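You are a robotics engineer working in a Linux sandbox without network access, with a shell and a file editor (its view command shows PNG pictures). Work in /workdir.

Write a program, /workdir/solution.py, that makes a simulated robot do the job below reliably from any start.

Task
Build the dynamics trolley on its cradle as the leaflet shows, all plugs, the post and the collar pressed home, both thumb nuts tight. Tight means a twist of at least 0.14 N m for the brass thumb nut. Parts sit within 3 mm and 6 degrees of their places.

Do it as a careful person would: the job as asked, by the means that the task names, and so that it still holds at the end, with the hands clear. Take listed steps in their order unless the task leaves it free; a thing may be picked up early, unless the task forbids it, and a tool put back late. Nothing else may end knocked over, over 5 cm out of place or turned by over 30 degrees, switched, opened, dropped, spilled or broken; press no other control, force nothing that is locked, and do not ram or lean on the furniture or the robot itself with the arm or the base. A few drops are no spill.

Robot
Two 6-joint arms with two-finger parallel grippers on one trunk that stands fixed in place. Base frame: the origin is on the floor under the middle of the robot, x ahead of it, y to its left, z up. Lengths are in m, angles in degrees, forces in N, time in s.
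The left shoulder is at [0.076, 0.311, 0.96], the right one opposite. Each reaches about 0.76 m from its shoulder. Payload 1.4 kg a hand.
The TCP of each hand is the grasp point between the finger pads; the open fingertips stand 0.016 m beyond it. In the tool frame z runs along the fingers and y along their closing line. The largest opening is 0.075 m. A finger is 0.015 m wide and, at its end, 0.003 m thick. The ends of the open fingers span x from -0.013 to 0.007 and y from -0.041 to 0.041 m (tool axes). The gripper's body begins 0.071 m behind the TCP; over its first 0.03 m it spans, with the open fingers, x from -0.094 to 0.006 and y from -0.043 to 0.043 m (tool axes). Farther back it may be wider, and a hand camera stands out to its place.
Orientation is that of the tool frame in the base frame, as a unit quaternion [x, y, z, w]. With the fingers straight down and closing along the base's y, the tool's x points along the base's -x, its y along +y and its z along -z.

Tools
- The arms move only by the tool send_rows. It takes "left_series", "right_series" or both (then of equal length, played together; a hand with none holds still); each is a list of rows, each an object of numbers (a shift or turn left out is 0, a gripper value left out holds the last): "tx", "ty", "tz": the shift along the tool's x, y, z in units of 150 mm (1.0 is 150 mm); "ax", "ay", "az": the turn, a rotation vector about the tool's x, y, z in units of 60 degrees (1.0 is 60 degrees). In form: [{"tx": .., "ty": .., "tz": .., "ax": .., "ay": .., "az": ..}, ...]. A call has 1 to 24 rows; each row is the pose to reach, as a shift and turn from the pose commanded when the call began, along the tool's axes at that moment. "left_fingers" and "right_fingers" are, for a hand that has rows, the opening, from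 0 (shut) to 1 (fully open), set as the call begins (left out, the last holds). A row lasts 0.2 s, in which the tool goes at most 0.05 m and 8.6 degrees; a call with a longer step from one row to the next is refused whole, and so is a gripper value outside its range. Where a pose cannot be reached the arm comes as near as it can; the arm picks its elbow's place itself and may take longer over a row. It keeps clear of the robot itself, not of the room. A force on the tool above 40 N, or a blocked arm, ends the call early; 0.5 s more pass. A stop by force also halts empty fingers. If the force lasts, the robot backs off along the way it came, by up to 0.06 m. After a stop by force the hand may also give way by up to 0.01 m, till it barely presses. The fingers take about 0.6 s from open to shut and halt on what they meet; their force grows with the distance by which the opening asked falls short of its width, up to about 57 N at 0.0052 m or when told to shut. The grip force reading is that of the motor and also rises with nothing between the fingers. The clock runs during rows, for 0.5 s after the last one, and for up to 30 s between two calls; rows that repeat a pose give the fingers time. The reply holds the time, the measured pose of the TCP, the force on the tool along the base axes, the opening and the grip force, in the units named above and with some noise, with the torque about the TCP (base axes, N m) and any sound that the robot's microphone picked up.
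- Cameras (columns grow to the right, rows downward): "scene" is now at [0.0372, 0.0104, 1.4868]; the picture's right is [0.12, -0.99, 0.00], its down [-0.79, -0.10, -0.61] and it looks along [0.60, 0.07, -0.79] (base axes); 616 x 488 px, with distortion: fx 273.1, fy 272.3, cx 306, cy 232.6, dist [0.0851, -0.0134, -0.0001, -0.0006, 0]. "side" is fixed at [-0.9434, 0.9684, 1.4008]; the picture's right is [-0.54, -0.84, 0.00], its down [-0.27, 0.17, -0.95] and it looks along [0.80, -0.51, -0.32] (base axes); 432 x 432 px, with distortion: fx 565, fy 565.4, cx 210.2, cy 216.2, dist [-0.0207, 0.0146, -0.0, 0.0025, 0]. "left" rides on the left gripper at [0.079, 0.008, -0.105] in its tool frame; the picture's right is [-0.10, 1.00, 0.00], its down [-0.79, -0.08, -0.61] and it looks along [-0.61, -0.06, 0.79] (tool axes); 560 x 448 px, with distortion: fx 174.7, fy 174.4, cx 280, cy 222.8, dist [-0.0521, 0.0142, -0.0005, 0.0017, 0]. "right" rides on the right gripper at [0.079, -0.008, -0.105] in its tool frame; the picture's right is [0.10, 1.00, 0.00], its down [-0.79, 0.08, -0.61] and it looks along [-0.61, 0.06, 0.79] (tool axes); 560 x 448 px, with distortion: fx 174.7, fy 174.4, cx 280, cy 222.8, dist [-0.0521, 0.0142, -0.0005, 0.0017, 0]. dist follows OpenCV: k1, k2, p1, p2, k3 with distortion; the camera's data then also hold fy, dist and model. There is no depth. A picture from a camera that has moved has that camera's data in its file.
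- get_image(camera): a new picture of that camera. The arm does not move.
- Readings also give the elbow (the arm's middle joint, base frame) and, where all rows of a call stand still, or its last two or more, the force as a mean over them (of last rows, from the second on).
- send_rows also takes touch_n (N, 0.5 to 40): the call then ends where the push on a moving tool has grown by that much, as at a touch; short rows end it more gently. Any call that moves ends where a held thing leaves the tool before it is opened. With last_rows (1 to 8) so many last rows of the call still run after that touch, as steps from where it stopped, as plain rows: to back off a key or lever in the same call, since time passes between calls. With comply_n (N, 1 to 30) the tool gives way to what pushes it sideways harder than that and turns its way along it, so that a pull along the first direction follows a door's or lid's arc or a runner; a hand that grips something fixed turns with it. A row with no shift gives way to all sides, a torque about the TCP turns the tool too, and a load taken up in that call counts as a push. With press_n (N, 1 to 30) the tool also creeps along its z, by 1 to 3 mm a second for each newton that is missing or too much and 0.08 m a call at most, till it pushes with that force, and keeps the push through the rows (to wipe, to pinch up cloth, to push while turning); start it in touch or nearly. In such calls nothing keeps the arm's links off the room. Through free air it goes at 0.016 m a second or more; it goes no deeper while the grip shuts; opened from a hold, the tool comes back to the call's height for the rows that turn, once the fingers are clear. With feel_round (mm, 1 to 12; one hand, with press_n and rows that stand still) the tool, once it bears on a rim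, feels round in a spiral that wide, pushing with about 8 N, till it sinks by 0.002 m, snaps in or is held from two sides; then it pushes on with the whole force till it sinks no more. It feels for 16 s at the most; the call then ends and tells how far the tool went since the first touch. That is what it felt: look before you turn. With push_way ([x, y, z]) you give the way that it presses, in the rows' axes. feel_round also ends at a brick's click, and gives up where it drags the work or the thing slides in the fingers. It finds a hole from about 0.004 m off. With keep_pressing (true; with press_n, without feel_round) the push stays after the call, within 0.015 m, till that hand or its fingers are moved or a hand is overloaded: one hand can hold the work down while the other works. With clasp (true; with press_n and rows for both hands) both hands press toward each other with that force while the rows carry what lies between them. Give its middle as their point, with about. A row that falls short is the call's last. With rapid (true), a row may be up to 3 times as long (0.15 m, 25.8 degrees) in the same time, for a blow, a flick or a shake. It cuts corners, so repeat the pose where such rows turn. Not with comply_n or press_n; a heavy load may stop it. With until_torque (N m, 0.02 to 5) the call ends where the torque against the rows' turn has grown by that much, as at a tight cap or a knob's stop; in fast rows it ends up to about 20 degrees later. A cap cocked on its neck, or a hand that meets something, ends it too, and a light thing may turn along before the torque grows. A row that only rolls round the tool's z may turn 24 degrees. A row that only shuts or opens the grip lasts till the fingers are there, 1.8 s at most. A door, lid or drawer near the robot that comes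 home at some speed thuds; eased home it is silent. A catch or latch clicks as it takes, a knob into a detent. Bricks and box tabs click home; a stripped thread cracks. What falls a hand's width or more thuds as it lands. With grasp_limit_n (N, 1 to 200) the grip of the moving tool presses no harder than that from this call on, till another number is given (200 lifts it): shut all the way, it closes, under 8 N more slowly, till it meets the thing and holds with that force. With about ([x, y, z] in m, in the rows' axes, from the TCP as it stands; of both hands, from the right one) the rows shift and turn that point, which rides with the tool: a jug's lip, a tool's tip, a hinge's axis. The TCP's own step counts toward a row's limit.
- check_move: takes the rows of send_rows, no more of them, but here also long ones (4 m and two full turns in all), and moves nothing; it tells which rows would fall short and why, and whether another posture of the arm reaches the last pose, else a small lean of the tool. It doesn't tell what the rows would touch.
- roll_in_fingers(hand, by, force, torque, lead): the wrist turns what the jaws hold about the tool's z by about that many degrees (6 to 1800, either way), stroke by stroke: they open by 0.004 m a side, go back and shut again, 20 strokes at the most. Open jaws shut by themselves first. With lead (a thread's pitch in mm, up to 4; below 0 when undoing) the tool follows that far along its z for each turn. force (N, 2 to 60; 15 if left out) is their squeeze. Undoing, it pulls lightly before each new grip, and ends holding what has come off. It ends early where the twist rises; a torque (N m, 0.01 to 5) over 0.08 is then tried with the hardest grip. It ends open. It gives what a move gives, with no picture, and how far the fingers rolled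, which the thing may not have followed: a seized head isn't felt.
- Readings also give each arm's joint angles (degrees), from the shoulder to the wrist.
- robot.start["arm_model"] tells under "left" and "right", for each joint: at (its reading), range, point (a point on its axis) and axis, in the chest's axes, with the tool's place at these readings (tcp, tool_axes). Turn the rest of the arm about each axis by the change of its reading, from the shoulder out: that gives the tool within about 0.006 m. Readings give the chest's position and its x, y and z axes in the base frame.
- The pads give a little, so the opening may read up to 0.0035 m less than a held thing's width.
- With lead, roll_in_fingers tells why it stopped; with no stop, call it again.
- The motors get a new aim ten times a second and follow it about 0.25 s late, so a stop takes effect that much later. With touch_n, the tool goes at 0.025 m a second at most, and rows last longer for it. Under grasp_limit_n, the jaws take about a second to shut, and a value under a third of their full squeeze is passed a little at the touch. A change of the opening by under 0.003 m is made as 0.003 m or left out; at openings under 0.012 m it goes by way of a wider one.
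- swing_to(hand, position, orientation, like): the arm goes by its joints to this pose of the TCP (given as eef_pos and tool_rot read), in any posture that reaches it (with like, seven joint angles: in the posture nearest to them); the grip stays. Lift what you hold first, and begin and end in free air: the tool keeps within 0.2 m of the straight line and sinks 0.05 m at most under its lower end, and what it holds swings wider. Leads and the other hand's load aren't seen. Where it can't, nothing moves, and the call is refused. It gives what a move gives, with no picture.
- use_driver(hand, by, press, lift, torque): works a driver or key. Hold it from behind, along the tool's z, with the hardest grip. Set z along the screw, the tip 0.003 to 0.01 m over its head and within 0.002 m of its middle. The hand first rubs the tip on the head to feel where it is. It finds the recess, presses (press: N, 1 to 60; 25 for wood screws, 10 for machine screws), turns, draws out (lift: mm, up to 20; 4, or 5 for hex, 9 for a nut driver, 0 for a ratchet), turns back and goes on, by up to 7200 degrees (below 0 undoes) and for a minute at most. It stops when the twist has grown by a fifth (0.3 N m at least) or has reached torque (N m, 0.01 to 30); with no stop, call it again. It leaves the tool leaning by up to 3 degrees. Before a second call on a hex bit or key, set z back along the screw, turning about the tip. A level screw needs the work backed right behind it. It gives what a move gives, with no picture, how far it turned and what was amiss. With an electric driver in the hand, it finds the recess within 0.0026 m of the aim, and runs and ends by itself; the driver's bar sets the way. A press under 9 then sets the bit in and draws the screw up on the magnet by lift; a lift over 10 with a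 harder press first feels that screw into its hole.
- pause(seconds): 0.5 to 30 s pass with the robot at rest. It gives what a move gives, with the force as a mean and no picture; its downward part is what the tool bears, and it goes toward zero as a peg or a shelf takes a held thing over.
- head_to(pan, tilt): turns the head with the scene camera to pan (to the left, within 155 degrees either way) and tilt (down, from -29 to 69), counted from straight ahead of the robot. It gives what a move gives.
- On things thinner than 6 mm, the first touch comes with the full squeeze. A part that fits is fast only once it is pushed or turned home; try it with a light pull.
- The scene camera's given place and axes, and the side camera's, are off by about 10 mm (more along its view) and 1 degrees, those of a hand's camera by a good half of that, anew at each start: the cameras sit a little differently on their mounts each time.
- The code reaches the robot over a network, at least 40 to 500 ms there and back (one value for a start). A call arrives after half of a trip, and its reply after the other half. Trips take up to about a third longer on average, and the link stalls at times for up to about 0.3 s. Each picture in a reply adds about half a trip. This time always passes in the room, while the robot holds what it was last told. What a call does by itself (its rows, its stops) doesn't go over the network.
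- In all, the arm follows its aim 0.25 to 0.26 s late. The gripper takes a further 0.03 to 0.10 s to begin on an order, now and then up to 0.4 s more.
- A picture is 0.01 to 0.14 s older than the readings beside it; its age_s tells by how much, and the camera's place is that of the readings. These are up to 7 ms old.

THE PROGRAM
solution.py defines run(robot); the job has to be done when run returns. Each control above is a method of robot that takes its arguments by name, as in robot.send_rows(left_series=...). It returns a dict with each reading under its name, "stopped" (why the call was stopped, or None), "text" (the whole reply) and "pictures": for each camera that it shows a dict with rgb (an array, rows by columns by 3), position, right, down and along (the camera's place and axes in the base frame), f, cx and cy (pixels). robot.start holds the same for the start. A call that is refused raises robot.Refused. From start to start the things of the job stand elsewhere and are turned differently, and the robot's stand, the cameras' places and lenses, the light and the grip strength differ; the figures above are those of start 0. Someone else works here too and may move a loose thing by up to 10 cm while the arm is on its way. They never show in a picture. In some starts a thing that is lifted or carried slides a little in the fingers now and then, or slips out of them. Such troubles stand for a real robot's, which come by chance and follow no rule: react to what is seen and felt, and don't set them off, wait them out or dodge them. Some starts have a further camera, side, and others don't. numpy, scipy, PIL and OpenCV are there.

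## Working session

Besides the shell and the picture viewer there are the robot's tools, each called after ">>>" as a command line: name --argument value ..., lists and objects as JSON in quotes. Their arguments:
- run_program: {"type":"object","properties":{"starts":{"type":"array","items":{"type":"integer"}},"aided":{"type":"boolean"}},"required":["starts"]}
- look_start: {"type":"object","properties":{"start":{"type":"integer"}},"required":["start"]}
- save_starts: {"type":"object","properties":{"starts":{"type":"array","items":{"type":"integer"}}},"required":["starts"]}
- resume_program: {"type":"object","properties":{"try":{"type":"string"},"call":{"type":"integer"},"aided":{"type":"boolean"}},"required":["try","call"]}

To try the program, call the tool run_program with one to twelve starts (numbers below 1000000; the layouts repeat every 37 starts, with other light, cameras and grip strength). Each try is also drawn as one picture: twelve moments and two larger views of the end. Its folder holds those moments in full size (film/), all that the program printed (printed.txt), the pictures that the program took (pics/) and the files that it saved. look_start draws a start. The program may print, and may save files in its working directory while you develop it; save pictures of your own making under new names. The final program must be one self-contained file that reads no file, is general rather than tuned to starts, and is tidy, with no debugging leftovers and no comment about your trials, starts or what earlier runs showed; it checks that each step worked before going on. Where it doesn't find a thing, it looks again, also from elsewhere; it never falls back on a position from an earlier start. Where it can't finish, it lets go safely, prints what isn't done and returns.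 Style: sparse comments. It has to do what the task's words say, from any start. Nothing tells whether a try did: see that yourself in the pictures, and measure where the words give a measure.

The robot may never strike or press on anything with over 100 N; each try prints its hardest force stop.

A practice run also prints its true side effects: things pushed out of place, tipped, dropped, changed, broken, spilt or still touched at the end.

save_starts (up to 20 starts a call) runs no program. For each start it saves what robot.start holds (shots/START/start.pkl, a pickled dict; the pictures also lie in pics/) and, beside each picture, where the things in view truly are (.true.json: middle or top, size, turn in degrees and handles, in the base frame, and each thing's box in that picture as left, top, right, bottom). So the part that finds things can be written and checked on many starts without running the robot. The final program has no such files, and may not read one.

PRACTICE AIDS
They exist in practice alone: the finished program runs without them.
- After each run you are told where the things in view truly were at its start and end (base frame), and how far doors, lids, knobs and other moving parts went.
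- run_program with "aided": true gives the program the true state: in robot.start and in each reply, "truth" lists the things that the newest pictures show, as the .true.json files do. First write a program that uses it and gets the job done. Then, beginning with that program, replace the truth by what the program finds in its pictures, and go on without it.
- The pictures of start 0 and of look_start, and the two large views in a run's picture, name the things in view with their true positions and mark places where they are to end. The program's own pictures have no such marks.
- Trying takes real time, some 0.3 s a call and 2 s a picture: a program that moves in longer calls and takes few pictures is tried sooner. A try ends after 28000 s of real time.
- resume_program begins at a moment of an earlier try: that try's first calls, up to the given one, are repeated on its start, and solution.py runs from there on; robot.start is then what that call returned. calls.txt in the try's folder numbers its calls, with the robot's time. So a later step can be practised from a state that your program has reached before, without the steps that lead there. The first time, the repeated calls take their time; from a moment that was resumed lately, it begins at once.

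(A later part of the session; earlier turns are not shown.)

```bash
cd /workdir && cat src/f_hand.py src/g_cell.py
```

```text
class Hand:
    """One arm. Its joints trail their aim by their friction, and they and its base truly stand off their readings."""

    STIFFNESS = np.array([66, 66, 66, 9.5, 9.5, 9.5]) * 1000
    DRIFT = np.radians([0.17, 0.17, 0.2, 0.4, 0.35, 0.3])
    SCATTER = np.radians([0.07, 0.08, 0.09, 0.07, 0.06, 0.06])

    def __init__(self, belief, name, start):
        self.belief, self.name, self.side = belief, name, 1 if name == 'left' else -1
        self.chain = Chain(start['arm_model'][name], np.array(start['chest position']))
        self.parent, self.local = None, np.zeros(15)
        self.slot = belief.enrol(self, np.r_[np.radians([0.6, 0.8, 0.8, 3.5, 3.5, 3.5]), self.DRIFT, 3.5, 3.5, 3.5])
        # The readings are about right at the fingertips in a middle posture, whatever the joints' errors.
        middle = at(380, 300 * self.side, 830) @ turn(EY, 180)
        self.shifts = np.c_[-self.chain.jacobian(self.chain.solve(middle), middle[:3, 3])[:3], np.zeros((3, 6)), np.eye(3)]
        self.q = np.radians(start[name + '_joint angles'])[self.chain.used]
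        self.read(start)
        self.picture = Picture(start['pictures'][name])
        self.mount = inv(self.chain.pose(self.q)) @ self.picture.stated
        self.camera = Body(belief, name, None, self, self.mount, spread((3.5, 3.5, 7), 0.5))
        self.aim, self.synced, self.asked = self.q, False, self.opening
        self.drag, self.bias = np.radians([0.28, 0.25, 0.15, 0.42, 0.45, 0.5]), np.zeros(6)
        self.stiction = np.radians([0, 0.35, 0.25, 0.15, 0.1, 0.2])
        self.held, self.width, self._cache = None, 0, (None, None)
        self.home = self.chain.solve(at(290, 450 * self.side, 980) @ turn(EY, 180))

    @property
    def error(self):
        return self.local[:6] + self.local[6:12]

    @property
    def base(self):
        return at(*self.shifts @ self.local)

    @property
    def pose(self):
        key = np.r_[self.q, self.local]
        if not np.array_equal(key, self._cache[0]):
            self._cache = key, self.pose_at(self.q)
        return self._cache[1]

    @property
    def shape(self):
        return hand_shape(self.name, round(self.opening * 4) / 4)

    def nudge(self, change):
        self.local = self.local + change

    def twists(self):
        out = np.zeros((6, len(self.belief.cover)))
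        out[:, self.slot] = np.c_[np.tile(self.jacobian(np.zeros(3)), 2), np.zeros((6, 3))] + np.eye(6, 3) @ self.shifts
        return out

    def jacobian(self, point):
        return self.chain.jacobian(self.q + self.error, point - self.base[:3, 3])

    def joints(self, T):
        return self.chain.solve(inv(self.base) @ T) - self.error

    def pose_at(self, q):
        return self.base @ self.chain.pose(q + self.error)

    def room(self, T):
        q = self.chain.solve(inv(self.base) @ T)
        return np.minimum(self.chain.room(q - self.error), np.nan_to_num(np.degrees(q[..., 2]) - 22, nan=-99.0))

    def read(self, reply):
        """Takes a reply's readings; the tool's pose and the elbow refine the rounded joint angles."""
        def value(key):
            return np.array(reply[f'{self.name}_{key}'])

        q = np.radians(value('joint angles'))[self.chain.used]
        T, points, axes = self.chain.frames(q)
        J = self.chain.jacobian(q, T[:3, 3])
        elbow = np.cross(axes, points[2] - points).T * (np.arange(6) < 2)
        gap = np.r_[np.zeros(6), (value('eef_pos') * 1000 - T[:3, 3]) / 0.08, (value('elbow') * 1000 - points[2]) / 0.15,
                    rotvec(Rotation.from_quat(value('tool_rot')).as_matrix() @ T[:3, :3].T) / 9e-4]
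        A = np.vstack([np.eye(6) / 6e-4, J[:3] / 0.08, elbow / 0.15, J[3:] / 9e-4])
        self.moved_to(q + np.linalg.lstsq(A, gap, rcond=None)[0])
        self.opening, self.force, self.torque = float(value('opening')) * 1000, value('ft_force'), value('ft_torque')

    def moved_to(self, q):
        """Part of the arm's error changes with its posture, and is forgotten as it moves."""
        keep = np.exp(-np.degrees(np.abs(q - self.q).max()) / 25)
        own, cover = self.slot.start + np.arange(6, 12), self.belief.cover
        cover[own] *= keep
        cover[:, own] *= keep
        cover[own, own] += (1 - keep ** 2) * self.DRIFT ** 2
        self.q, self.local = q, self.local * np.repeat([1, keep, 1], (6, 6, 3))

    def friction(self, q):
        """How far each joint trails its aim; that grows with the weight it bears."""
        T, points, axes = self.chain.frames(q)
        middles = np.array([points[1:3].mean(0), points[2:4].mean(0), points[4], apply(T, (-30, 0, -100))])
        torques = (np.cross(middles - points[:, None], EZ) * axes[:, None]).sum(2)
        borne = np.arange(4) >= np.array([0, 0, 1, 2, 3, 3])[:, None]
        return self.drag + 0.11 * np.abs(torques * borne @ (9.8, 11.8, 7.8, 8.8)) / self.STIFFNESS

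    def lead(self, path):
        """Aims that draw the joints along a path against their friction."""
        aims, last = [], self.q
        pull = np.clip((self.aim - self.bias - self.q) / self.friction(self.q), -1, 1)
        for q in path:
            pull = np.clip(pull + (q - last) / np.radians(0.08), -1, 1)
            aims.append(q + self.bias + pull * self.friction(q))
            last = q
        return aims

    def spheres(self, q):
        """Middles of balls of radius 42 that cover the arm's links."""
        points = apply(self.base, self.chain.frames(q + self.error)[1])
        return np.vstack([np.linspace(points[j], points[j + 1], n) for j, n in ((1, 7), (2, 7), (3, 3))])
TABLE = 740.0


class Trouble(Exception):
    """A step did not work as meant."""


class Cell:
    """The robot and what it knows of the table: looking, clearances and moves."""

    def __init__(self, robot):
        self.robot, self.belief = robot, Belief()
        self.hands = [Hand(self.belief, name, robot.start) for name in HANDS]
        self.table = Body(self.belief, 'table', Shape(box((170, 1200), 1100, (-30, 0), GREY, drawn=False)), None,
                          at(z=TABLE), spread((0, 0, 1.5), 0))
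        walls = [box((-500, 2500), 2500, (-10, 0), (80, 80, 82)), box((1300, 1310), 2500, (0, 2500), (190, 186, 182))]
        walls += [box((-500, 1300), (s * 2000, s * 2010), (0, 2500), (170, 165, 160)) for s in BOTH]
        trunk = box((-400, 150), 420, (600, 885), (70, 68, 70))
        self.room = Body(self.belief, 'room', Shape(trunk, *walls), None, np.eye(4), np.zeros(6))
        self.head = Body(self.belief, 'scene', None, None, np.eye(4), np.zeros(6))
        self.things = []

    def other(self, hand):
        return self.hands[hand is self.hands[0]]

    def bodies(self):
        return self.hands + self.things + [self.table, self.room]

    def take_picture(self, hand):
        name = hand.name if hand else 'scene'
        picture = Picture(self.robot.get_image(camera=name)['pictures'][name])
        if hand:
            hand.moved_to(hand.chain.solve(picture.stated @ inv(hand.mount)))
            hand.picture = picture
        return picture

    def look(self, hand, *wanted):
        """Takes a picture with a hand's camera; returns how well each wanted body shows in it."""
        picture = self.take_picture(hand)
        if not hand.held and hand.opening > 20:
            self.belief.fit(picture, hand.camera, self.bodies(), [hand])
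        return self.belief.see(picture, hand.camera, self.bodies(), wanted)

    def gaps(self, tools, points, limit, ignore=(), only=None):
        """For each tool pose, the least distance of points in its frame to the things around."""
        world = apply(tools, points)
        best = np.full(world.shape[:-2], float(limit))
        low, high = world.reshape(-1, 3).min(0), world.reshape(-1, 3).max(0)
        for body in self.things + [self.table, self.room] if only is None else only:
            if body not in ignore and body.parent not in self.hands:
                T = body.pose
                corners = apply(T, body.shape.corners)
                if (corners.min(0) - limit < high).all() and (corners.max(0) + limit > low).all():
                    best = np.minimum(best, body.shape.distance(apply(inv(T), world), limit).min(-1))
        return best

    def load_points(self, hand):
        points = hand_points(hand.name, hand.opening)
        return np.vstack([points, apply(hand.held.local, hand.held.shape.skin(5))]) if hand.held else points

    def arms_gap(self, hand, q, other_q, limit, links_only=False):
        """The least distance between the two arms, with what they hold."""
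        other = self.other(hand)
        mine, theirs = hand.spheres(q), other.spheres(other_q)
        T, U = hand.pose_at(q), other.pose_at(other_q)
        best = min(limit, norm(mine[:, None] - theirs).min() - 84)
        for arm, tool, balls in ((hand, T, theirs), (other, U, mine)):
            best = min(best, arm.shape.distance(apply(inv(tool), balls), limit + 42).min() - 42)
        if not links_only and norm(T[:3, 3] - U[:3, 3]) < 480:
            points = apply(inv(U) @ T, self.load_points(hand))
            best = min(best, other.shape.distance(points, limit).min())
            if other.held:
                best = min(best, other.held.shape.distance(apply(inv(other.held.local), points), limit).min())
        return best

    def clearance(self, hand, path, limit):
        return self.gaps(np.array([hand.pose_at(q) for q in path]), self.load_points(hand), limit)

    def is_free(self, hand, path):
        """Whether a path keeps well clear of everything, or draws clear of what is close at its ends."""
        other = self.other(hand).q
        tips = np.array([apply(hand.pose_at(q), [(0, 0, 30), (90, 0, -110), (-90, 0, -80)]) for q in path])
        run = np.r_[0, np.cumsum(norm(np.diff(tips, axis=0)).max(1) + 1e-6)]

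        def keeps(gap, limit, spacing):
            along = np.linspace(0, run[-1], int(run[-1] / spacing) + 2)
            gaps = gap(np.array([np.interp(along, run, joint) for joint in path.T]).T)
            ends = np.minimum(gaps[0] + 0.25 * np.maximum(along - 25, 0), gaps[-1] + 0.25 * np.maximum(along[::-1] - 25, 0))
            return (gaps >= np.minimum(ends, limit) - 1.5).all()

        return (hand.chain.room(path[1:]).min() > -4
                and all(keeps(lambda qs: self.clearance(hand, qs, 22), 22, spacing) for spacing in (40, 9))
                and keeps(lambda qs: np.array([self.arms_gap(hand, q, other, 32) for q in qs]), 32, 22))

    def call(self, control, **arguments):
        try:
            reply = control(**arguments)
        except self.robot.Refused as refusal:
            raise Trouble(f'a move was refused: {refusal}') from None
        for hand in self.hands:
            hand.read(reply)
        return reply

    def send(self, hand, aims, opening=None, **options):
        """Plays joint aims as rows."""
        scale = np.repeat([150, np.pi / 3], 3)
        if opening is not None:
            hand.asked = float(np.clip(opening, 0, 75))
            options[hand.name + '_fingers'] = hand.asked / 75
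        rows, last = [], hand.aim
        for aim in aims:
            d = unstep(inv(hand.chain.pose(last)) @ hand.chain.pose(aim))
            count = int(max(norm(d[:3]) / 42, np.degrees(norm(d[3:])) / 7.8)) + 1
            rows += list(np.linspace(last, aim, count + 1)[1:])
            last = aim
        for first in range(0, len(rows), 24):
            back, part = inv(hand.chain.pose(hand.aim)), rows[first:first + 24]
            series = [dict(zip(('tx', 'ty', 'tz', 'ax', 'ay', 'az'), (unstep(back @ hand.chain.pose(q)) / scale).tolist()))
                      for q in part]
            reply = self.call(self.robot.send_rows, **{hand.name + '_series': series}, **options)
            hand.aim = part[-1]
            if reply['stopped']:
                hand.aim, hand.synced = hand.q + hand.bias, False
                raise Trouble(f'the {hand.name} arm stopped: {reply["stopped"]}')
        return reply

    def relax(self, hand, opening=None, **options):
        """Takes the load off the joints where they stand, and works the fingers."""
        self.send(hand, [hand.q + hand.bias] * 2, opening, **options)

    def follow(self, hand, path, rest=1, free=True, **options):
        """Draws the joints along a path; in free air their friction is learnt from where they end."""
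        before = hand.q
        aims = hand.lead(path)
        self.send(hand, aims + aims[-1:] * rest, **options)
        if free and hand.synced and np.degrees(np.abs(path[-1] - hand.q)).max() > 2.5:
            raise Trouble(f'the {hand.name} arm is held up')
        pull = (hand.aim - hand.bias - path[-1]) / hand.friction(path[-1])
        moved = (np.abs(pull) > 0.99) & (np.abs(hand.q - before) > np.radians(0.1))
        miss = np.clip(path[-1] - hand.q, -0.008, 0.008) * moved * free
        hand.drag = np.clip(hand.drag + 0.15 * miss * pull, 0.001, 0.02)
        hand.bias = hand.bias + 0.2 * miss

    def line(self, hand, T, pace=12.0, start=None):
        """Joint angles along a straight move of the tool."""
        start = hand.pose if start is None else start
        count = int(max(norm(T[:3, 3] - start[:3, 3]), 3 * angle(start, T)) / pace) + 1
        tools = np.array([blend(start, T, (k + 1) / count) for k in range(count)])
        if hand.room(tools).min() < -3:
            raise Trouble(f'the {hand.name} arm cannot reach')
        return list(hand.joints(tools))

    def slide(self, hand, T, pace=12.0, **options):
        self.follow(hand, self.line(hand, T, pace), **options)

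    def route(self, hand, goal, detours=27):
        """A free path of the joints to the goal, or None."""
        def raised(q, height):
            for lift in (height, height / 2, 0):
                T = at(z=lift) @ hand.pose_at(q)
                if lift == 0 or hand.room(T) > 0:
                    return hand.joints(T)

        def backed(q):
            T = hand.pose_at(q) @ at(z=-70)
            return hand.joints(T) if hand.room(T) > 0 else q

        tops = [[raised(hand.q, h), raised(goal, h)] for h in (60, 140)] + [[backed(hand.q), backed(goal)]]
        ways = [[]] + tops + [[a, hand.home, b] for a, b in tops]
        ways += [[tops[k % 3][0], (hand.q + goal + hand.home) / 3 + self.belief.random.normal(0, 0.3, 6), tops[k // 3 % 3][1]]
                 for k in range(detours)]
        for way in ways:
            path = [hand.q]
            for q in way + [goal]:
                A, B = hand.pose_at(path[-1]), hand.pose_at(q)
                size = max(norm(A[:3, 3] - B[:3, 3]) / 28, angle(A, B) / 6, np.degrees(np.abs(q - path[-1]).max()) / 6)
                path += list(np.linspace(path[-1], q, int(size) + 2)[1:])
            if self.is_free(hand, np.array(path)):
                return path[1:]
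        return None

    def travel(self, hand, goal, opening=None):
        """Goes to a pose or to joint angles through free air, with the other arm out of the way if need be."""
        goal = hand.joints(goal) if goal.ndim == 2 else goal
        if hand.chain.room(goal) < -4:
            raise Trouble(f'the {hand.name} arm cannot reach')
        other = self.other(hand)
        path = self.route(hand, goal) if self.arms_gap(hand, goal, other.q, 10) > 5 else None
        if path is None and np.abs(other.q - other.home).max() > 0.1:
            away = self.route(other, other.home)
            if away:
                self.follow(other, away)
            path = self.route(hand, goal)
        if path is None:
            raise Trouble(f'the {hand.name} arm has no free way')
        self.follow(hand, path, opening=opening)
        if not hand.synced and min(self.clearance(hand, [hand.q], 25)[0], self.arms_gap(hand, hand.q, other.q, 25)) >= 20:
            self.swing(hand, goal)

    def swing(self, hand, q):
        """An absolute move, after which the commanded pose is known again."""
        T = hand.chain.pose(q)
        self.call(self.robot.swing_to, hand=hand.name, position=(T[:3, 3] / 1000).tolist(),
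                  orientation=Rotation.from_matrix(T[:3, :3]).as_quat().tolist())
        hand.aim, hand.synced, hand.bias = q, True, np.zeros(6)

    def settle(self, hand, T, point, slack, tries=7):
        """Creeps to the pose till a point that rides with the tool is within slack; returns the miss in slacks.

        Its miss is counted after the shoulder alone has brought it to the right height."""
        local = apply(inv(T), point)
        for left in range(tries, -1, -1):
            now = hand.pose
            J = hand.jacobian(apply(now, local))
            weights = np.eye(6)
            weights[:2, 2] = -J[:2, 1] / J[2, 1]
            weights /= slack[:, None]
            miss = weights @ np.r_[point - apply(now, local), rotvec(T[:3, :3] @ now[:3, :3].T)]
            size = max(norm(miss[:2]), np.abs(miss[2:]).max())
            if size < 1 or not left:
                return size
            # Each joint that moves may stick or jump, so as few as possible do.
            options = []
            for use in itertools.product((False, True), repeat=6):
                A = weights @ J * use
                change = np.linalg.solve(A.T @ A + np.eye(6) * 300, A.T @ miss)
                if any(use):
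                    scatter = np.hypot(hand.SCATTER, 0.25 * change)
                    options.append((((miss - A @ change) ** 2).sum() + ((A * scatter) ** 2).sum(), change))
            self.jog(hand, min(options, key=lambda option: option[0])[1])

    def jog(self, hand, change):
        """Moves joints by a little. Small steps are made as short pulses, which do not overshoot."""
        way, size, before = np.sign(change), np.abs(change), hand.q
        rest = hand.q + hand.bias
        pulsed = (size < np.radians(0.45)) & (np.arange(6) > 0)
        first = rest + way * (hand.friction(hand.q) + np.where(pulsed, hand.stiction + 1.6 * size, size))
        then = np.where(pulsed, rest + change, first)
        self.send(hand, [np.where(way != 0, aim, hand.aim) for aim in (first, then)])
        short = np.clip(size - (hand.q - before) * way, -0.004, 0.004) * np.abs(way)
        hand.stiction = np.clip(hand.stiction + 0.8 * short * pulsed, -0.003, 0.012)
        hand.drag = np.clip(hand.drag + 0.4 * short * ~pulsed * (short < 0.7 * size), 0.001, 0.02)

    def push(self, hand, force, torque=np.zeros(3), point=None, rows=2, **options):
        """Leans on what the hand touches, with a force at a point."""
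        J = hand.jacobian(hand.pose[:3, 3] if point is None else point)
        load = J.T @ np.r_[force, torque] / hand.STIFFNESS
        goal = hand.q + hand.bias + load + np.sign(load) * np.minimum(np.abs(load), hand.friction(hand.q))
        count = int(np.degrees(np.abs(goal - hand.aim).max()) / 4) + 1
        return self.send(hand, list(np.linspace(hand.aim, goal, count + 1)[1:]) + [goal] * (rows - 1), **options)
```

```bash
cd /workdir && cat src/h_find.py src/i_plan.py
```

```text
class Finder(Cell):
    """Finds the cradle, the boards and the parts."""

    HEAD_POSES = ((0, 52), (20, 48), (-20, 48), (0, 62))

    def __init__(self, robot):
        super().__init__(robot)
        self.kinds, self.parts, self.boards = make_kinds(), [], []
        self.cradle = self.add('cradle', cradle_shape(), self.table, np.eye(4))
        self.chassis = self.add('chassis', chassis_shape(), self.cradle, np.eye(4), (0.6, 0.6, 0.2), (0.1, 0.1, 0.5))
        for extras, places in BOARDS:
            board = self.add('board', Shape(BOARD, *extras), self.table, np.eye(4))
            self.boards.append(board)
            for name, place in places:
                kind = self.kinds[name]
                part = self.add(name, kind.shape, board, place, (0.6, 0.6, 0.3), (0.4, 0.4, 0.5))
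                part.kind, part.seated = kind, False
                self.parts.append(part)

    def add(self, name, shape, parent, local, shift=0, degrees=0):
        body = Body(self.belief, name, shape, parent, local, np.zeros(6))
        body.loosen(spread(shift, degrees))
        body.found = True
        self.things.append(body)
        return body

    def family(self, body):
        return [body] + [member for child in self.things if child.parent is body for member in self.family(child)]

    def park(self):
        for hand in self.hands:
            if np.abs(hand.q - hand.home).max() > 0.1:
                self.travel(hand, hand.home)

    def overview(self, pan, tilt):
        self.call(self.robot.head_to, pan=pan, tilt=tilt)
        picture = self.take_picture(None)
        self.head.put(None, picture.stated, np.zeros(6))
        self.head.loosen(spread((8, 8, 15), 1.0), picture.stated)
        return picture

    def top_view(self, picture, camera, height):
        """Points in a level plane over the table, and their tones as under a neutral light."""
        grid = np.stack(np.meshgrid(np.arange(170, 900, 3.0), np.arange(-800, 800, 3.0), TABLE + height, indexing='ij'), -1)[:, :, 0]
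        local = apply(inv(camera.pose), grid)
        uv = picture.project(local)
        tones, seen = lookup(picture.tones(0.7), uv), picture.inside(uv) & (local[..., 2] > 0)
        middle = seen & (np.abs(grid[..., 0] - 520) < 220) & (np.abs(grid[..., 1]) < 650)
        tones = tones - np.median(tones[middle], 0) + tone(np.array(GREY))
        return grid, np.where(seen[..., None], tones, 9)

    @staticmethod
    def spots(grid, likeness, size, count):
        """The middles of the best patches of about that size."""
        score = cv2.GaussianBlur(likeness.astype(np.float32), (0, 0), size / 10)
        for _ in range(count):
            k = np.unravel_index(score.argmax(), score.shape)
            if score[k] > 0.08:
                yield grid[k]
            score[norm(grid - grid[k]) < size] = 0

    def guess(self, picture, camera, body, poses, reach, blur):
        """Tries the body at each pose with level shifts within reach; returns the best scores and shifted poses."""
        bodies, scores, shifted = self.bodies(), np.zeros(len(poses)), list(poses)
        wanted = [bodies.index(b) for b in self.family(body)]
        for n, pose in enumerate(poses):
            body.local = inv(body.parent.pose) @ pose
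            outline = Outline(picture, camera.pose, [(b.shape, b.pose) for b in bodies], wanted, 2.0)
            if len(outline.uv) >= 10:
                pick = self.belief.random.permutation(len(outline.uv))[:160]
                slope = outline.slope[pick, :, :2]
                line = np.linspace(-reach, reach, min(int(reach * np.median(norm(slope)) / blur) * 2 + 3, 31))
                shifts = np.array(list(itertools.product(line, line)))
                uv = outline.uv[pick] + np.einsum('nij,kj->kni', slope, shifts)
                score = (outline.match(uv, blur, 1.2 * blur + 0.5, pick) - 0.15).sum(1) / np.sqrt(len(pick))
                scores[n], shifted[n] = score.max(), at(*shifts[score.argmax()]) @ pose
        body.local = inv(body.parent.pose) @ shifted[scores.argmax()]
        return scores, shifted

    def viewpoints(self, hand, point, distance, aside=-0.3):
        """Tool poses from which the hand's camera sees the point clear of the fingers, the sight lines, and their lengths."""
        heading = np.degrees(np.arctan2(*(point - hand.chain.points[0])[1::-1]))
        yaws = np.array([at(*point) @ turn(EZ, heading + a) for a in range(-100, 101, 20)])
        pitches = np.array([turn(EY, 180 - a) for a in range(-15, 106, 15)])
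        rolls = np.array([turn(EZ, a) for a in range(-120, 121, 30)])
        backs = np.array([at(*-hand.mount[:3, 3] - k * distance * unit(np.array([aside, 0, 1]))) for k in (1, 1.2, 1.45, 1.75, 2.1)])
        tools = (yaws[:, None, None, None] @ pitches[:, None, None] @ rolls[:, None] @ backs).reshape(-1, 4, 4)
        tools = tools[hand.room(tools) > 8]
        if len(tools):
            tools = tools[self.gaps(tools, hand_points(hand.name, hand.opening, False), 25) >= 25]
        sights = point - (tools @ hand.mount)[:, :3, 3]
        return tools, unit(sights), norm(sights)

    def view(self, hand, point, distance, choice=0):
        """Takes the camera to a viewpoint; each choice looks from another side."""
        tools, sights, lengths = self.viewpoints(hand, point, distance)
        costs = 50 * (lengths / distance + sights[:, 2]) + 0.15 * np.degrees(np.abs(hand.joints(tools) - hand.home)[:, 3:]).sum(1)
        for _ in range(choice if len(tools) else 0):
            costs += 100 * (sights @ sights[costs.argmin()] > 0.83)
        for T in tools[np.argsort(costs)]:
            if self.gaps(T, self.load_points(hand), 20) >= 20:
                self.travel(hand, T)
                return True
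        return False

    def nearest_hands(self, point):
        return sorted(self.hands, key=lambda hand: norm(hand.chain.points[0] - point))

    def on_table(self):
        return [b for root in [self.cradle] + self.boards + self.parts if root.parent is self.table and root.found for b in self.family(root)]

    def surroundings(self, part):
        root = part
        while root.parent in self.things:
            root = root.parent
        if root is part and part.parent not in self.hands:
            return [b for b in self.on_table() if b is not part and norm(b.pose[:3, 3] - part.pose[:3, 3]) < 300]
        return [b for b in self.family(root) if b is not part]

    def find_fixtures(self):
        fixtures = [(self.cradle, BLUE, 45, 150)] + [(board, WOOD, 22, 260) for board in self.boards]
        for pan, tilt in self.HEAD_POSES:
            picture = self.overview(pan, tilt)
            for body, *_ in fixtures:
                body.local = at(z=-2000)
            for body, colour, height, size in fixtures:
                grid, tones = self.top_view(picture, self.head, height)
                spots = self.spots(grid, likeness(tones, colour), size, 3)
                poses = [at(x, y, TABLE) @ turn(EZ, yaw) for x, y, _ in spots for yaw in range(-138, -40, 6)]
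                self.guess(picture, self.head, body, poses, 36, 1.6)
                body.put(self.table, body.local, spread((25, 25, 0.2), (0.05, 0.05, 4)))
            scores = self.belief.see(picture, self.head, self.bodies(), self.on_table())
            if all(scores.get(body, 0) > 0.45 for body, *_ in fixtures):
                return scores
        raise Trouble('the cradle and the boards were not found')

    def survey(self):
        for hand in self.hands:
            if hand.q[0] * hand.side < -0.2 or hand.pose[2, 3] < 900:
                self.travel(hand, hand.home)
            self.swing(hand, hand.home)
        seen = self.find_fixtures()
        for hand, board in zip(self.hands, sorted(self.boards, key=lambda b: -b.pose[1, 3])):
            for fixture in (board, self.cradle):
                for choice in range(3):
                    self.view(hand, apply(fixture.pose, fixture.shape.centre), 270, choice)
                    scores = self.look(hand, *self.family(fixture))
                    if scores.get(fixture, 0) > 0.45:
                        seen.update((body, max(score, seen.get(body, 0))) for body, score in scores.items())
                        break
                else:
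                    raise Trouble(f'the {hand.name} camera does not show the {fixture.name}')
            self.travel(hand, hand.home)
        for part in self.parts:
            if seen.get(part, 0) < 0.25:
                self.lose(part)
        return seen

    def lose(self, part, near=None):
        """Takes a part out of the known scene; near is where to look for it first."""
        if part.found:
            part.near = part.pose[:3, 3] if near is None else near
        part.put(self.table, at(z=-2000), np.zeros(6))
        part.found = False

    def strange(self, picture, camera, colour):
        """Where on the table a small patch of a colour shows that nothing known explains."""
        grid, tones = self.top_view(picture, camera, 18)
        eye = camera.pose[:3, 3]
        colours = cast(eye, unit(grid - eye).reshape(-1, 3), [(b.shape, b.pose) for b in self.bodies()])[2].reshape(grid.shape)
        known = tone(cv2.GaussianBlur(np.abs(colours).astype(np.float32), (0, 0), 1))
        way = tone(np.array(colour)) - known
        share = np.clip(((tones - known) * way).sum(-1) / ((way ** 2).sum(-1) + 0.03), 0, 1.3)
        like = np.minimum(share, 1) * np.exp(-0.5 * (norm(tones - known - share[..., None] * way) / 0.2) ** 2)
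        like = (like * (colours[..., 0] >= 0)).astype(np.float32)
        return grid, np.maximum(like - cv2.medianBlur((like * 255).astype(np.uint8), 25) / 255, 0)

    def inspect(self, part, spot):
        """Looks at a spot from two sides to see if and how the part lies there."""
        hand = self.nearest_hands(spot)[0]
        heights = spot[2] + 60 - np.arange(0, 80.0)
        column = np.c_[np.tile(spot[:2], (80, 1)), heights][:, None]
        floor = heights[np.argmax(self.gaps(np.eye(4), column, 1, only=[self.table, self.cradle] + self.boards) < 0.5)]
        poses = [at(*spot[:2], floor) @ turn(EZ, yaw) @ rest for rest in resting_poses(part.kind) for yaw in range(0, 360, 10)]
        total = 0
        for choice in range(2):
            self.lose(part)
            if not self.view(hand, np.r_[spot[:2], floor + 10], 170, choice):
                return False
            self.look(hand, *self.on_table())
            scores, poses = self.guess(hand.picture, hand.camera, part, poses, 5 if choice else 22, 1.0 if choice else 1.6)
            order = np.argsort(-(total + scores))[:40]
            total, poses = (total + scores)[order], [poses[k] for k in order]
        part.put(self.table, inv(self.table.pose) @ poses[0], spread((2, 2, 0.6), (1.5, 1.5, 5)))
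        part.found = self.belief.see(hand.picture, hand.camera, self.bodies(), [part]).get(part, 0) > 0.45
        if not part.found:
            self.lose(part)
        return part.found

    def search(self, part):
        self.lose(part)
        tried = []
        for pan, tilt in self.HEAD_POSES:
            self.park()
            picture = self.overview(pan, tilt)
            self.belief.see(picture, self.head, self.bodies(), self.on_table())
            grid, like = self.strange(picture, self.head, part.kind.colour)
            like *= 0.5 + 0.5 * np.exp(-(norm((grid - part.near)[..., :2]) / 200) ** 4)
            for spot in self.spots(grid, like, 30, 3):
                if all(norm(spot - other) > 15 for other in tried):
                    tried.append(spot)
                    if self.inspect(part, spot):
                        return
        raise Trouble(f'the {part.name} was not found')

    def refind(self, part):
        """Looks from two sides whether a part is about where it should be, and searches for it if not."""
        if part.found:
            part.loosen(spread((3, 3, 2), 5))
            point = apply(part.pose, part.shape.centre)
            hand, scores = self.nearest_hands(point)[0], []
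            for choice in range(2):
                if self.view(hand, point, 170, choice):
                    scores.append(self.look(hand, *self.surroundings(part), part).get(part, 0))
            if scores and min(scores) > part.kind.shows + 0.15:
                return
        self.search(part)


def resting_poses(kind):
    """The ways in which a part can lie on a level surface, with its middle over the origin."""
    hard = [s for s in kind.shape.solids if s.hard]
    middle = np.average([s.corners.mean(0) for s in hard], 0, [s.hull.volume for s in hard])
    planes = Solid(np.vstack([s.corners for s in hard]), None).planes
    heights = -(planes[:, :3] @ middle + planes[:, 3])
    poses, downs = [], []
    for k in np.argsort(heights):
        down = planes[k, :3]
        stable = (planes[:, :3] @ (middle + heights[k] * down) + planes[:, 3]).max() < 0.01
        if stable and all((kind.same[:, :3, :3] @ other @ down).max() < 0.97 for other in downs):
            downs.append(down)
            T = np.eye(4)
            side = unit(np.cross(down, (0.36, 0.48, 0.8)))
            T[:3, :3] = side, np.cross(side, down), -down
            poses.append(at(z=heights[k]) @ T @ at(*-middle))
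    return poses
Grip = collections.namedtuple('Grip', 'hand pose width')
PAD = np.array([(x, 0, z) for x in np.arange(-9.7, 5.6) for z in np.arange(-9.5, 16) if x > -4.5 - (16 - z)])
PLAY = 7.0


def make_grips(kind):
    """Tool poses in the part's frame with their widths, costs that grow as the hold gets poorer, and a thinned choice."""
    grips = []
    for frame, half, axes in kind.holds:
        for k, degrees, flip in itertools.product(map('xyz'.index, axes), range(0, 360, 10), BOTH):
            closing = flip * np.eye(3)[k]
            ahead = turn(np.eye(3)[k], degrees)[:3, :3] @ np.eye(3)[k - 1]
            facing = np.eye(4)
            facing[:3, :3] = np.c_[np.cross(closing, ahead), closing, ahead]
            reach = np.abs(ahead) @ half
            depths = np.arange(min(reach + 2.5, 13), max(3 - reach, -13), -0.5)
            points = hand_points('left', 2 * half[k] + 4)
            points = points[(points[:, 2] > -25) | (np.arange(len(points)) % 5 == 0)]
            for aside in (1, -2, -5, 4) if len(depths) else ():
                tools = facing @ np.array([at(aside, 0, depth - 16) for depth in depths])
                deepest = bisect.bisect(tools, False, key=lambda T: kind.shape.distance(apply(frame @ T, points), 3).min() > 1.2)
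                for n, T in enumerate(tools[deepest::5 if reach < 9 else 7]):
                    pad = apply(T, PAD)
                    pad = pad[(np.abs(pad) <= np.maximum(half, 2.5)).all(1)]
                    if len(pad) >= 17 and kind.shape.distance(apply(frame @ T, points), 3).min() > 1.2:
                        lever = np.cross(apply(frame, pad.mean(0)) - kind.shape.centre, frame[:3, k])
                        cost = 70 / len(pad) + 0.025 * norm(lever * (1, 1, 1 if kind.flips else 0.3)) + 0.05 * abs(aside - 1)
                        grips.append((frame @ T, 2 * half[k], cost, degrees % 30 == 0 and aside == 1 and n % 2 == 0))
    return tuple(map(np.array, zip(*grips)))


class Stand:
    """How well a hand, with each of some grips, gets at a part in a given pose."""

    def __init__(self, cell, hand, part, pose, grips, widths, lift, strain):
        self.cell, self.hand, self.part, self.widths = cell, hand, part, widths
        self.lifts = np.array([at(z=z) for z in np.arange(0, lift + 8, 8.0)])
        self.tools = pose @ part.kind.same @ grips[:, None]
        room = np.minimum(hand.room(self.tools), hand.room(self.lifts[-1] @ self.tools))
        lean = np.degrees(np.arccos(np.clip(-self.tools[..., 2, 2], -1, 1)))
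        self.costs = np.where((room > 3) & (lean < 82), strain * (lean / 40) ** 2 + 0.12 * np.maximum(16 - room, 0), np.inf)
        i, s = np.nonzero(self.costs < np.inf)
        if len(i):
            gaps = cell.gaps(self.tools[i, s], hand_points(hand.name, widths[i] + PLAY, False), 5, [part])
            self.costs[i, s] += np.where(gaps > 1, 0.1 * (5 - gaps), np.inf)
            self.costs += 0.01 * np.nan_to_num(np.abs(np.degrees(hand.chain.solve(self.tools)[..., 5]))) / 3
        self.checked = np.zeros(self.costs.shape, bool)

    def best(self, i):
        """The cost and the tool's pose for one grip, after a close check of the clearance."""
        while True:
            s = self.costs[i].argmin()
            if self.checked[i, s] or self.costs[i, s] == np.inf:
                return self.costs[i, s], self.tools[i, s]
            points = hand_points(self.hand.name, self.widths[i] + PLAY)
            gap = self.cell.gaps(self.lifts @ self.tools[i, s], points, 5, [self.part]).min()
            self.costs[i, s] += 0.1 * (5 - gap) ** 2 if gap > 1 else np.inf
            self.checked[i, s] = True

    def choice(self, extra, count):
        """The best grips here, no two alike."""
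        found = []
        for i in np.argsort(self.costs.min(1) + extra):
            if len(found) >= count or self.costs[i].min() == np.inf:
                break
            unlike = np.abs(self.tools[found, 0, :3] - self.tools[i, 0, :3]) * (25, 25, 25, 1)
            if (unlike.max((1, 2)) > 5.5).all() and self.best(i)[0] < np.inf:
                found.append(i)
        return found


class Planner(Finder):
    """Chooses the grips that bring a part to its seat, from hand to hand if need be."""

    HANDOVER = 3.0

    def plan(self, part, holding=None, whim=0.0):
        """Returns a cost and the grips in turn. holding is the grip in which the part already is; whim varies the choice."""
        kind, seat = part.kind, part.carrier.pose @ part.place
        poses, widths, costs, plain = kind.grips
        costs = costs + whim * self.belief.random.random(len(costs))
        if holding:
            poses, widths = np.r_[poses, [holding.pose]], np.r_[widths, holding.width]
            costs, plain = np.r_[costs, 0], np.r_[plain, False]
        strain = 1.5 if kind.pressed else 1.0
        seats = {h: Stand(self, h, part, seat, poses, widths, part.travel + 10, strain) for h in self.hands}
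        queue, order, starts, best = [], itertools.count(), {}, (np.inf, None)
        if holding:
            best = seats[holding.hand].best(len(poses) - 1)[0], [holding]
            starts[holding.hand] = [(0.0, len(poses) - 1, holding)]
        for hand in () if holding else self.hands:
            pick = Stand(self, hand, part, part.pose, poses, widths, 24, 0.5)

            def start(i):
                cost, tool = pick.best(i)
                return cost + costs[i], i, Grip(hand, inv(part.pose) @ tool, widths[i])

            floor = pick.costs.min(1) + seats[hand].costs.min(1) + costs
            for i in np.argsort(floor):
                if floor[i] < best[0] and start(i)[0] + seats[hand].best(i)[0] < best[0]:
                    best = start(i)[0] + seats[hand].best(i)[0], [start(i)[2]]
            if best[0] > self.HANDOVER + 2:
                starts[hand] = [start(i) for i in pick.choice(costs, 70)]
        if best[0] < self.HANDOVER + 2:
            return best
        ends = {h: seats[h].choice(costs, 70) for h in self.hands}
        least = {h: min([seats[h].best(i)[0] + costs[i] for i in ends[h]], default=np.inf) for h in self.hands}
        rest = {h: self.HANDOVER + min(least[self.other(h)], least[h] + self.HANDOVER + 0.4) for h in self.hands}
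        for hand, options in starts.items():
            for cost, i, grip in options:
                heapq.heappush(queue, (cost + rest[hand], next(order), cost, i, [grip], False))
        middle = np.flatnonzero(plain & (costs < 1.6))
        same = kind.same[::2] if kind.round else kind.same
        done = set()
        while queue and queue[0][0] < best[0] and len(done) < 150:
            _, _, cost, i, chain, last = heapq.heappop(queue)
            grip = chain[-1]
            if not last and (grip.hand, i) in done:
                continue
            if len(chain) > 1 and (self.hands_gap(*chain[-2:]) < 2.5 or self.meeting(part, *chain[-2:]) is None):
                continue
            if last:
                return cost, chain
            done.add((grip.hand, i))
            taker = self.other(grip.hand)
            others = np.union1d(middle if len(chain) < 3 else [], ends[taker]).astype(int)
            tools = same @ poses[others, None]
            gaps = self.rough_gaps(grip, taker, tools, widths[others])
            for n, j in enumerate(others):
                for s in np.argsort(-gaps[n])[:3]:
                    if gaps[n, s] > 2.5:
                        total = cost + self.HANDOVER + costs[j] + 0.15 * (8 - gaps[n, s])
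                        longer = chain + [Grip(taker, tools[n, s], widths[j])]
                        if j in ends[taker]:
                            whole = total + seats[taker].best(j)[0]
                            heapq.heappush(queue, (whole, next(order), whole, j, longer, True))
                        if len(chain) < 3:
                            heapq.heappush(queue, (total + rest[taker], next(order), total, j, longer, False))
        return best

    @staticmethod
    def rough_gaps(grip, taker, tools, widths):
        """Distances between a hand that grips and the other hand at many poses."""
        gaps = np.full(tools.shape[:2], -1.0)
        n, s = np.nonzero(tools[..., :3, 2] @ grip.pose[:3, 2] < 0.6)
        shape = hand_shape(grip.hand.name, round(grip.width + PLAY / 2))
        for fine, stride in ((False, 1), (True, 7)):
            if len(n):
                points = hand_points(taker.name, widths[n] + PLAY / 2, fine)[:, ::stride]
                gaps[n, s] = shape.distance(apply(inv(grip.pose) @ tools[n, s], points), 8).min(1)
                n, s = n[gaps[n, s] > 2.5], s[gaps[n, s] > 2.5]
        return gaps

    @staticmethod
    def hands_gap(first, second):
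        """The least distance between two hands on one part, as either opens and backs away."""
        backing, least = np.array([at(z=-z) for z in (0, 10, 22, 40)]), 8
        for one, two in ((first, second), (second, first)):
            points = apply(inv(one.pose) @ two.pose @ backing, hand_points(two.hand.name, two.width + PLAY))
            least = min(least, hand_shape(one.hand.name, round(one.width)).distance(points, 8).min())
            if least < 2.5:
                break
        return least

    def meeting(self, part, giver, taker):
        """A pose of the part over the free table at which both hands hold it at ease, or None."""
        random = np.random.default_rng(1)
        poses = np.tile(np.eye(4), (2500, 1, 1))
        poses[:, :3, :3] = Rotation.random(len(poses), random).as_matrix()
        poses[:, :3, 3] = random.uniform((-170, -60, 130), (-100, 60, 260), (len(poses), 3)) + self.cradle.pose[:3, 3] * (1, 0.5, 1)
        room = np.minimum(giver.hand.room(poses @ giver.pose), taker.hand.room(poses @ taker.pose))
        good = np.flatnonzero(room > 10)
        poses, room = poses[good], room[good]
        for grip in (giver, taker) if len(good) else ():
            room = np.minimum(room, grip.hand.room(poses @ grip.pose @ at(z=-45)))
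        for k in np.argsort(0.05 * poses[:, 2, 3] - np.minimum(room, 28))[:25]:
            tools = [poses[k] @ grip.pose for grip in (giver, taker)]
            free = min(self.gaps(T, hand_points(grip.hand.name, 75), 25, [part]) for T, grip in zip(tools, (giver, taker)))
            joints = giver.hand.joints(tools[0]), taker.hand.joints(tools[1])
            if room[k] > 10 and free >= 25 and self.arms_gap(giver.hand, *joints, 30, links_only=True) >= 20:
                return poses[k]
        return None
```

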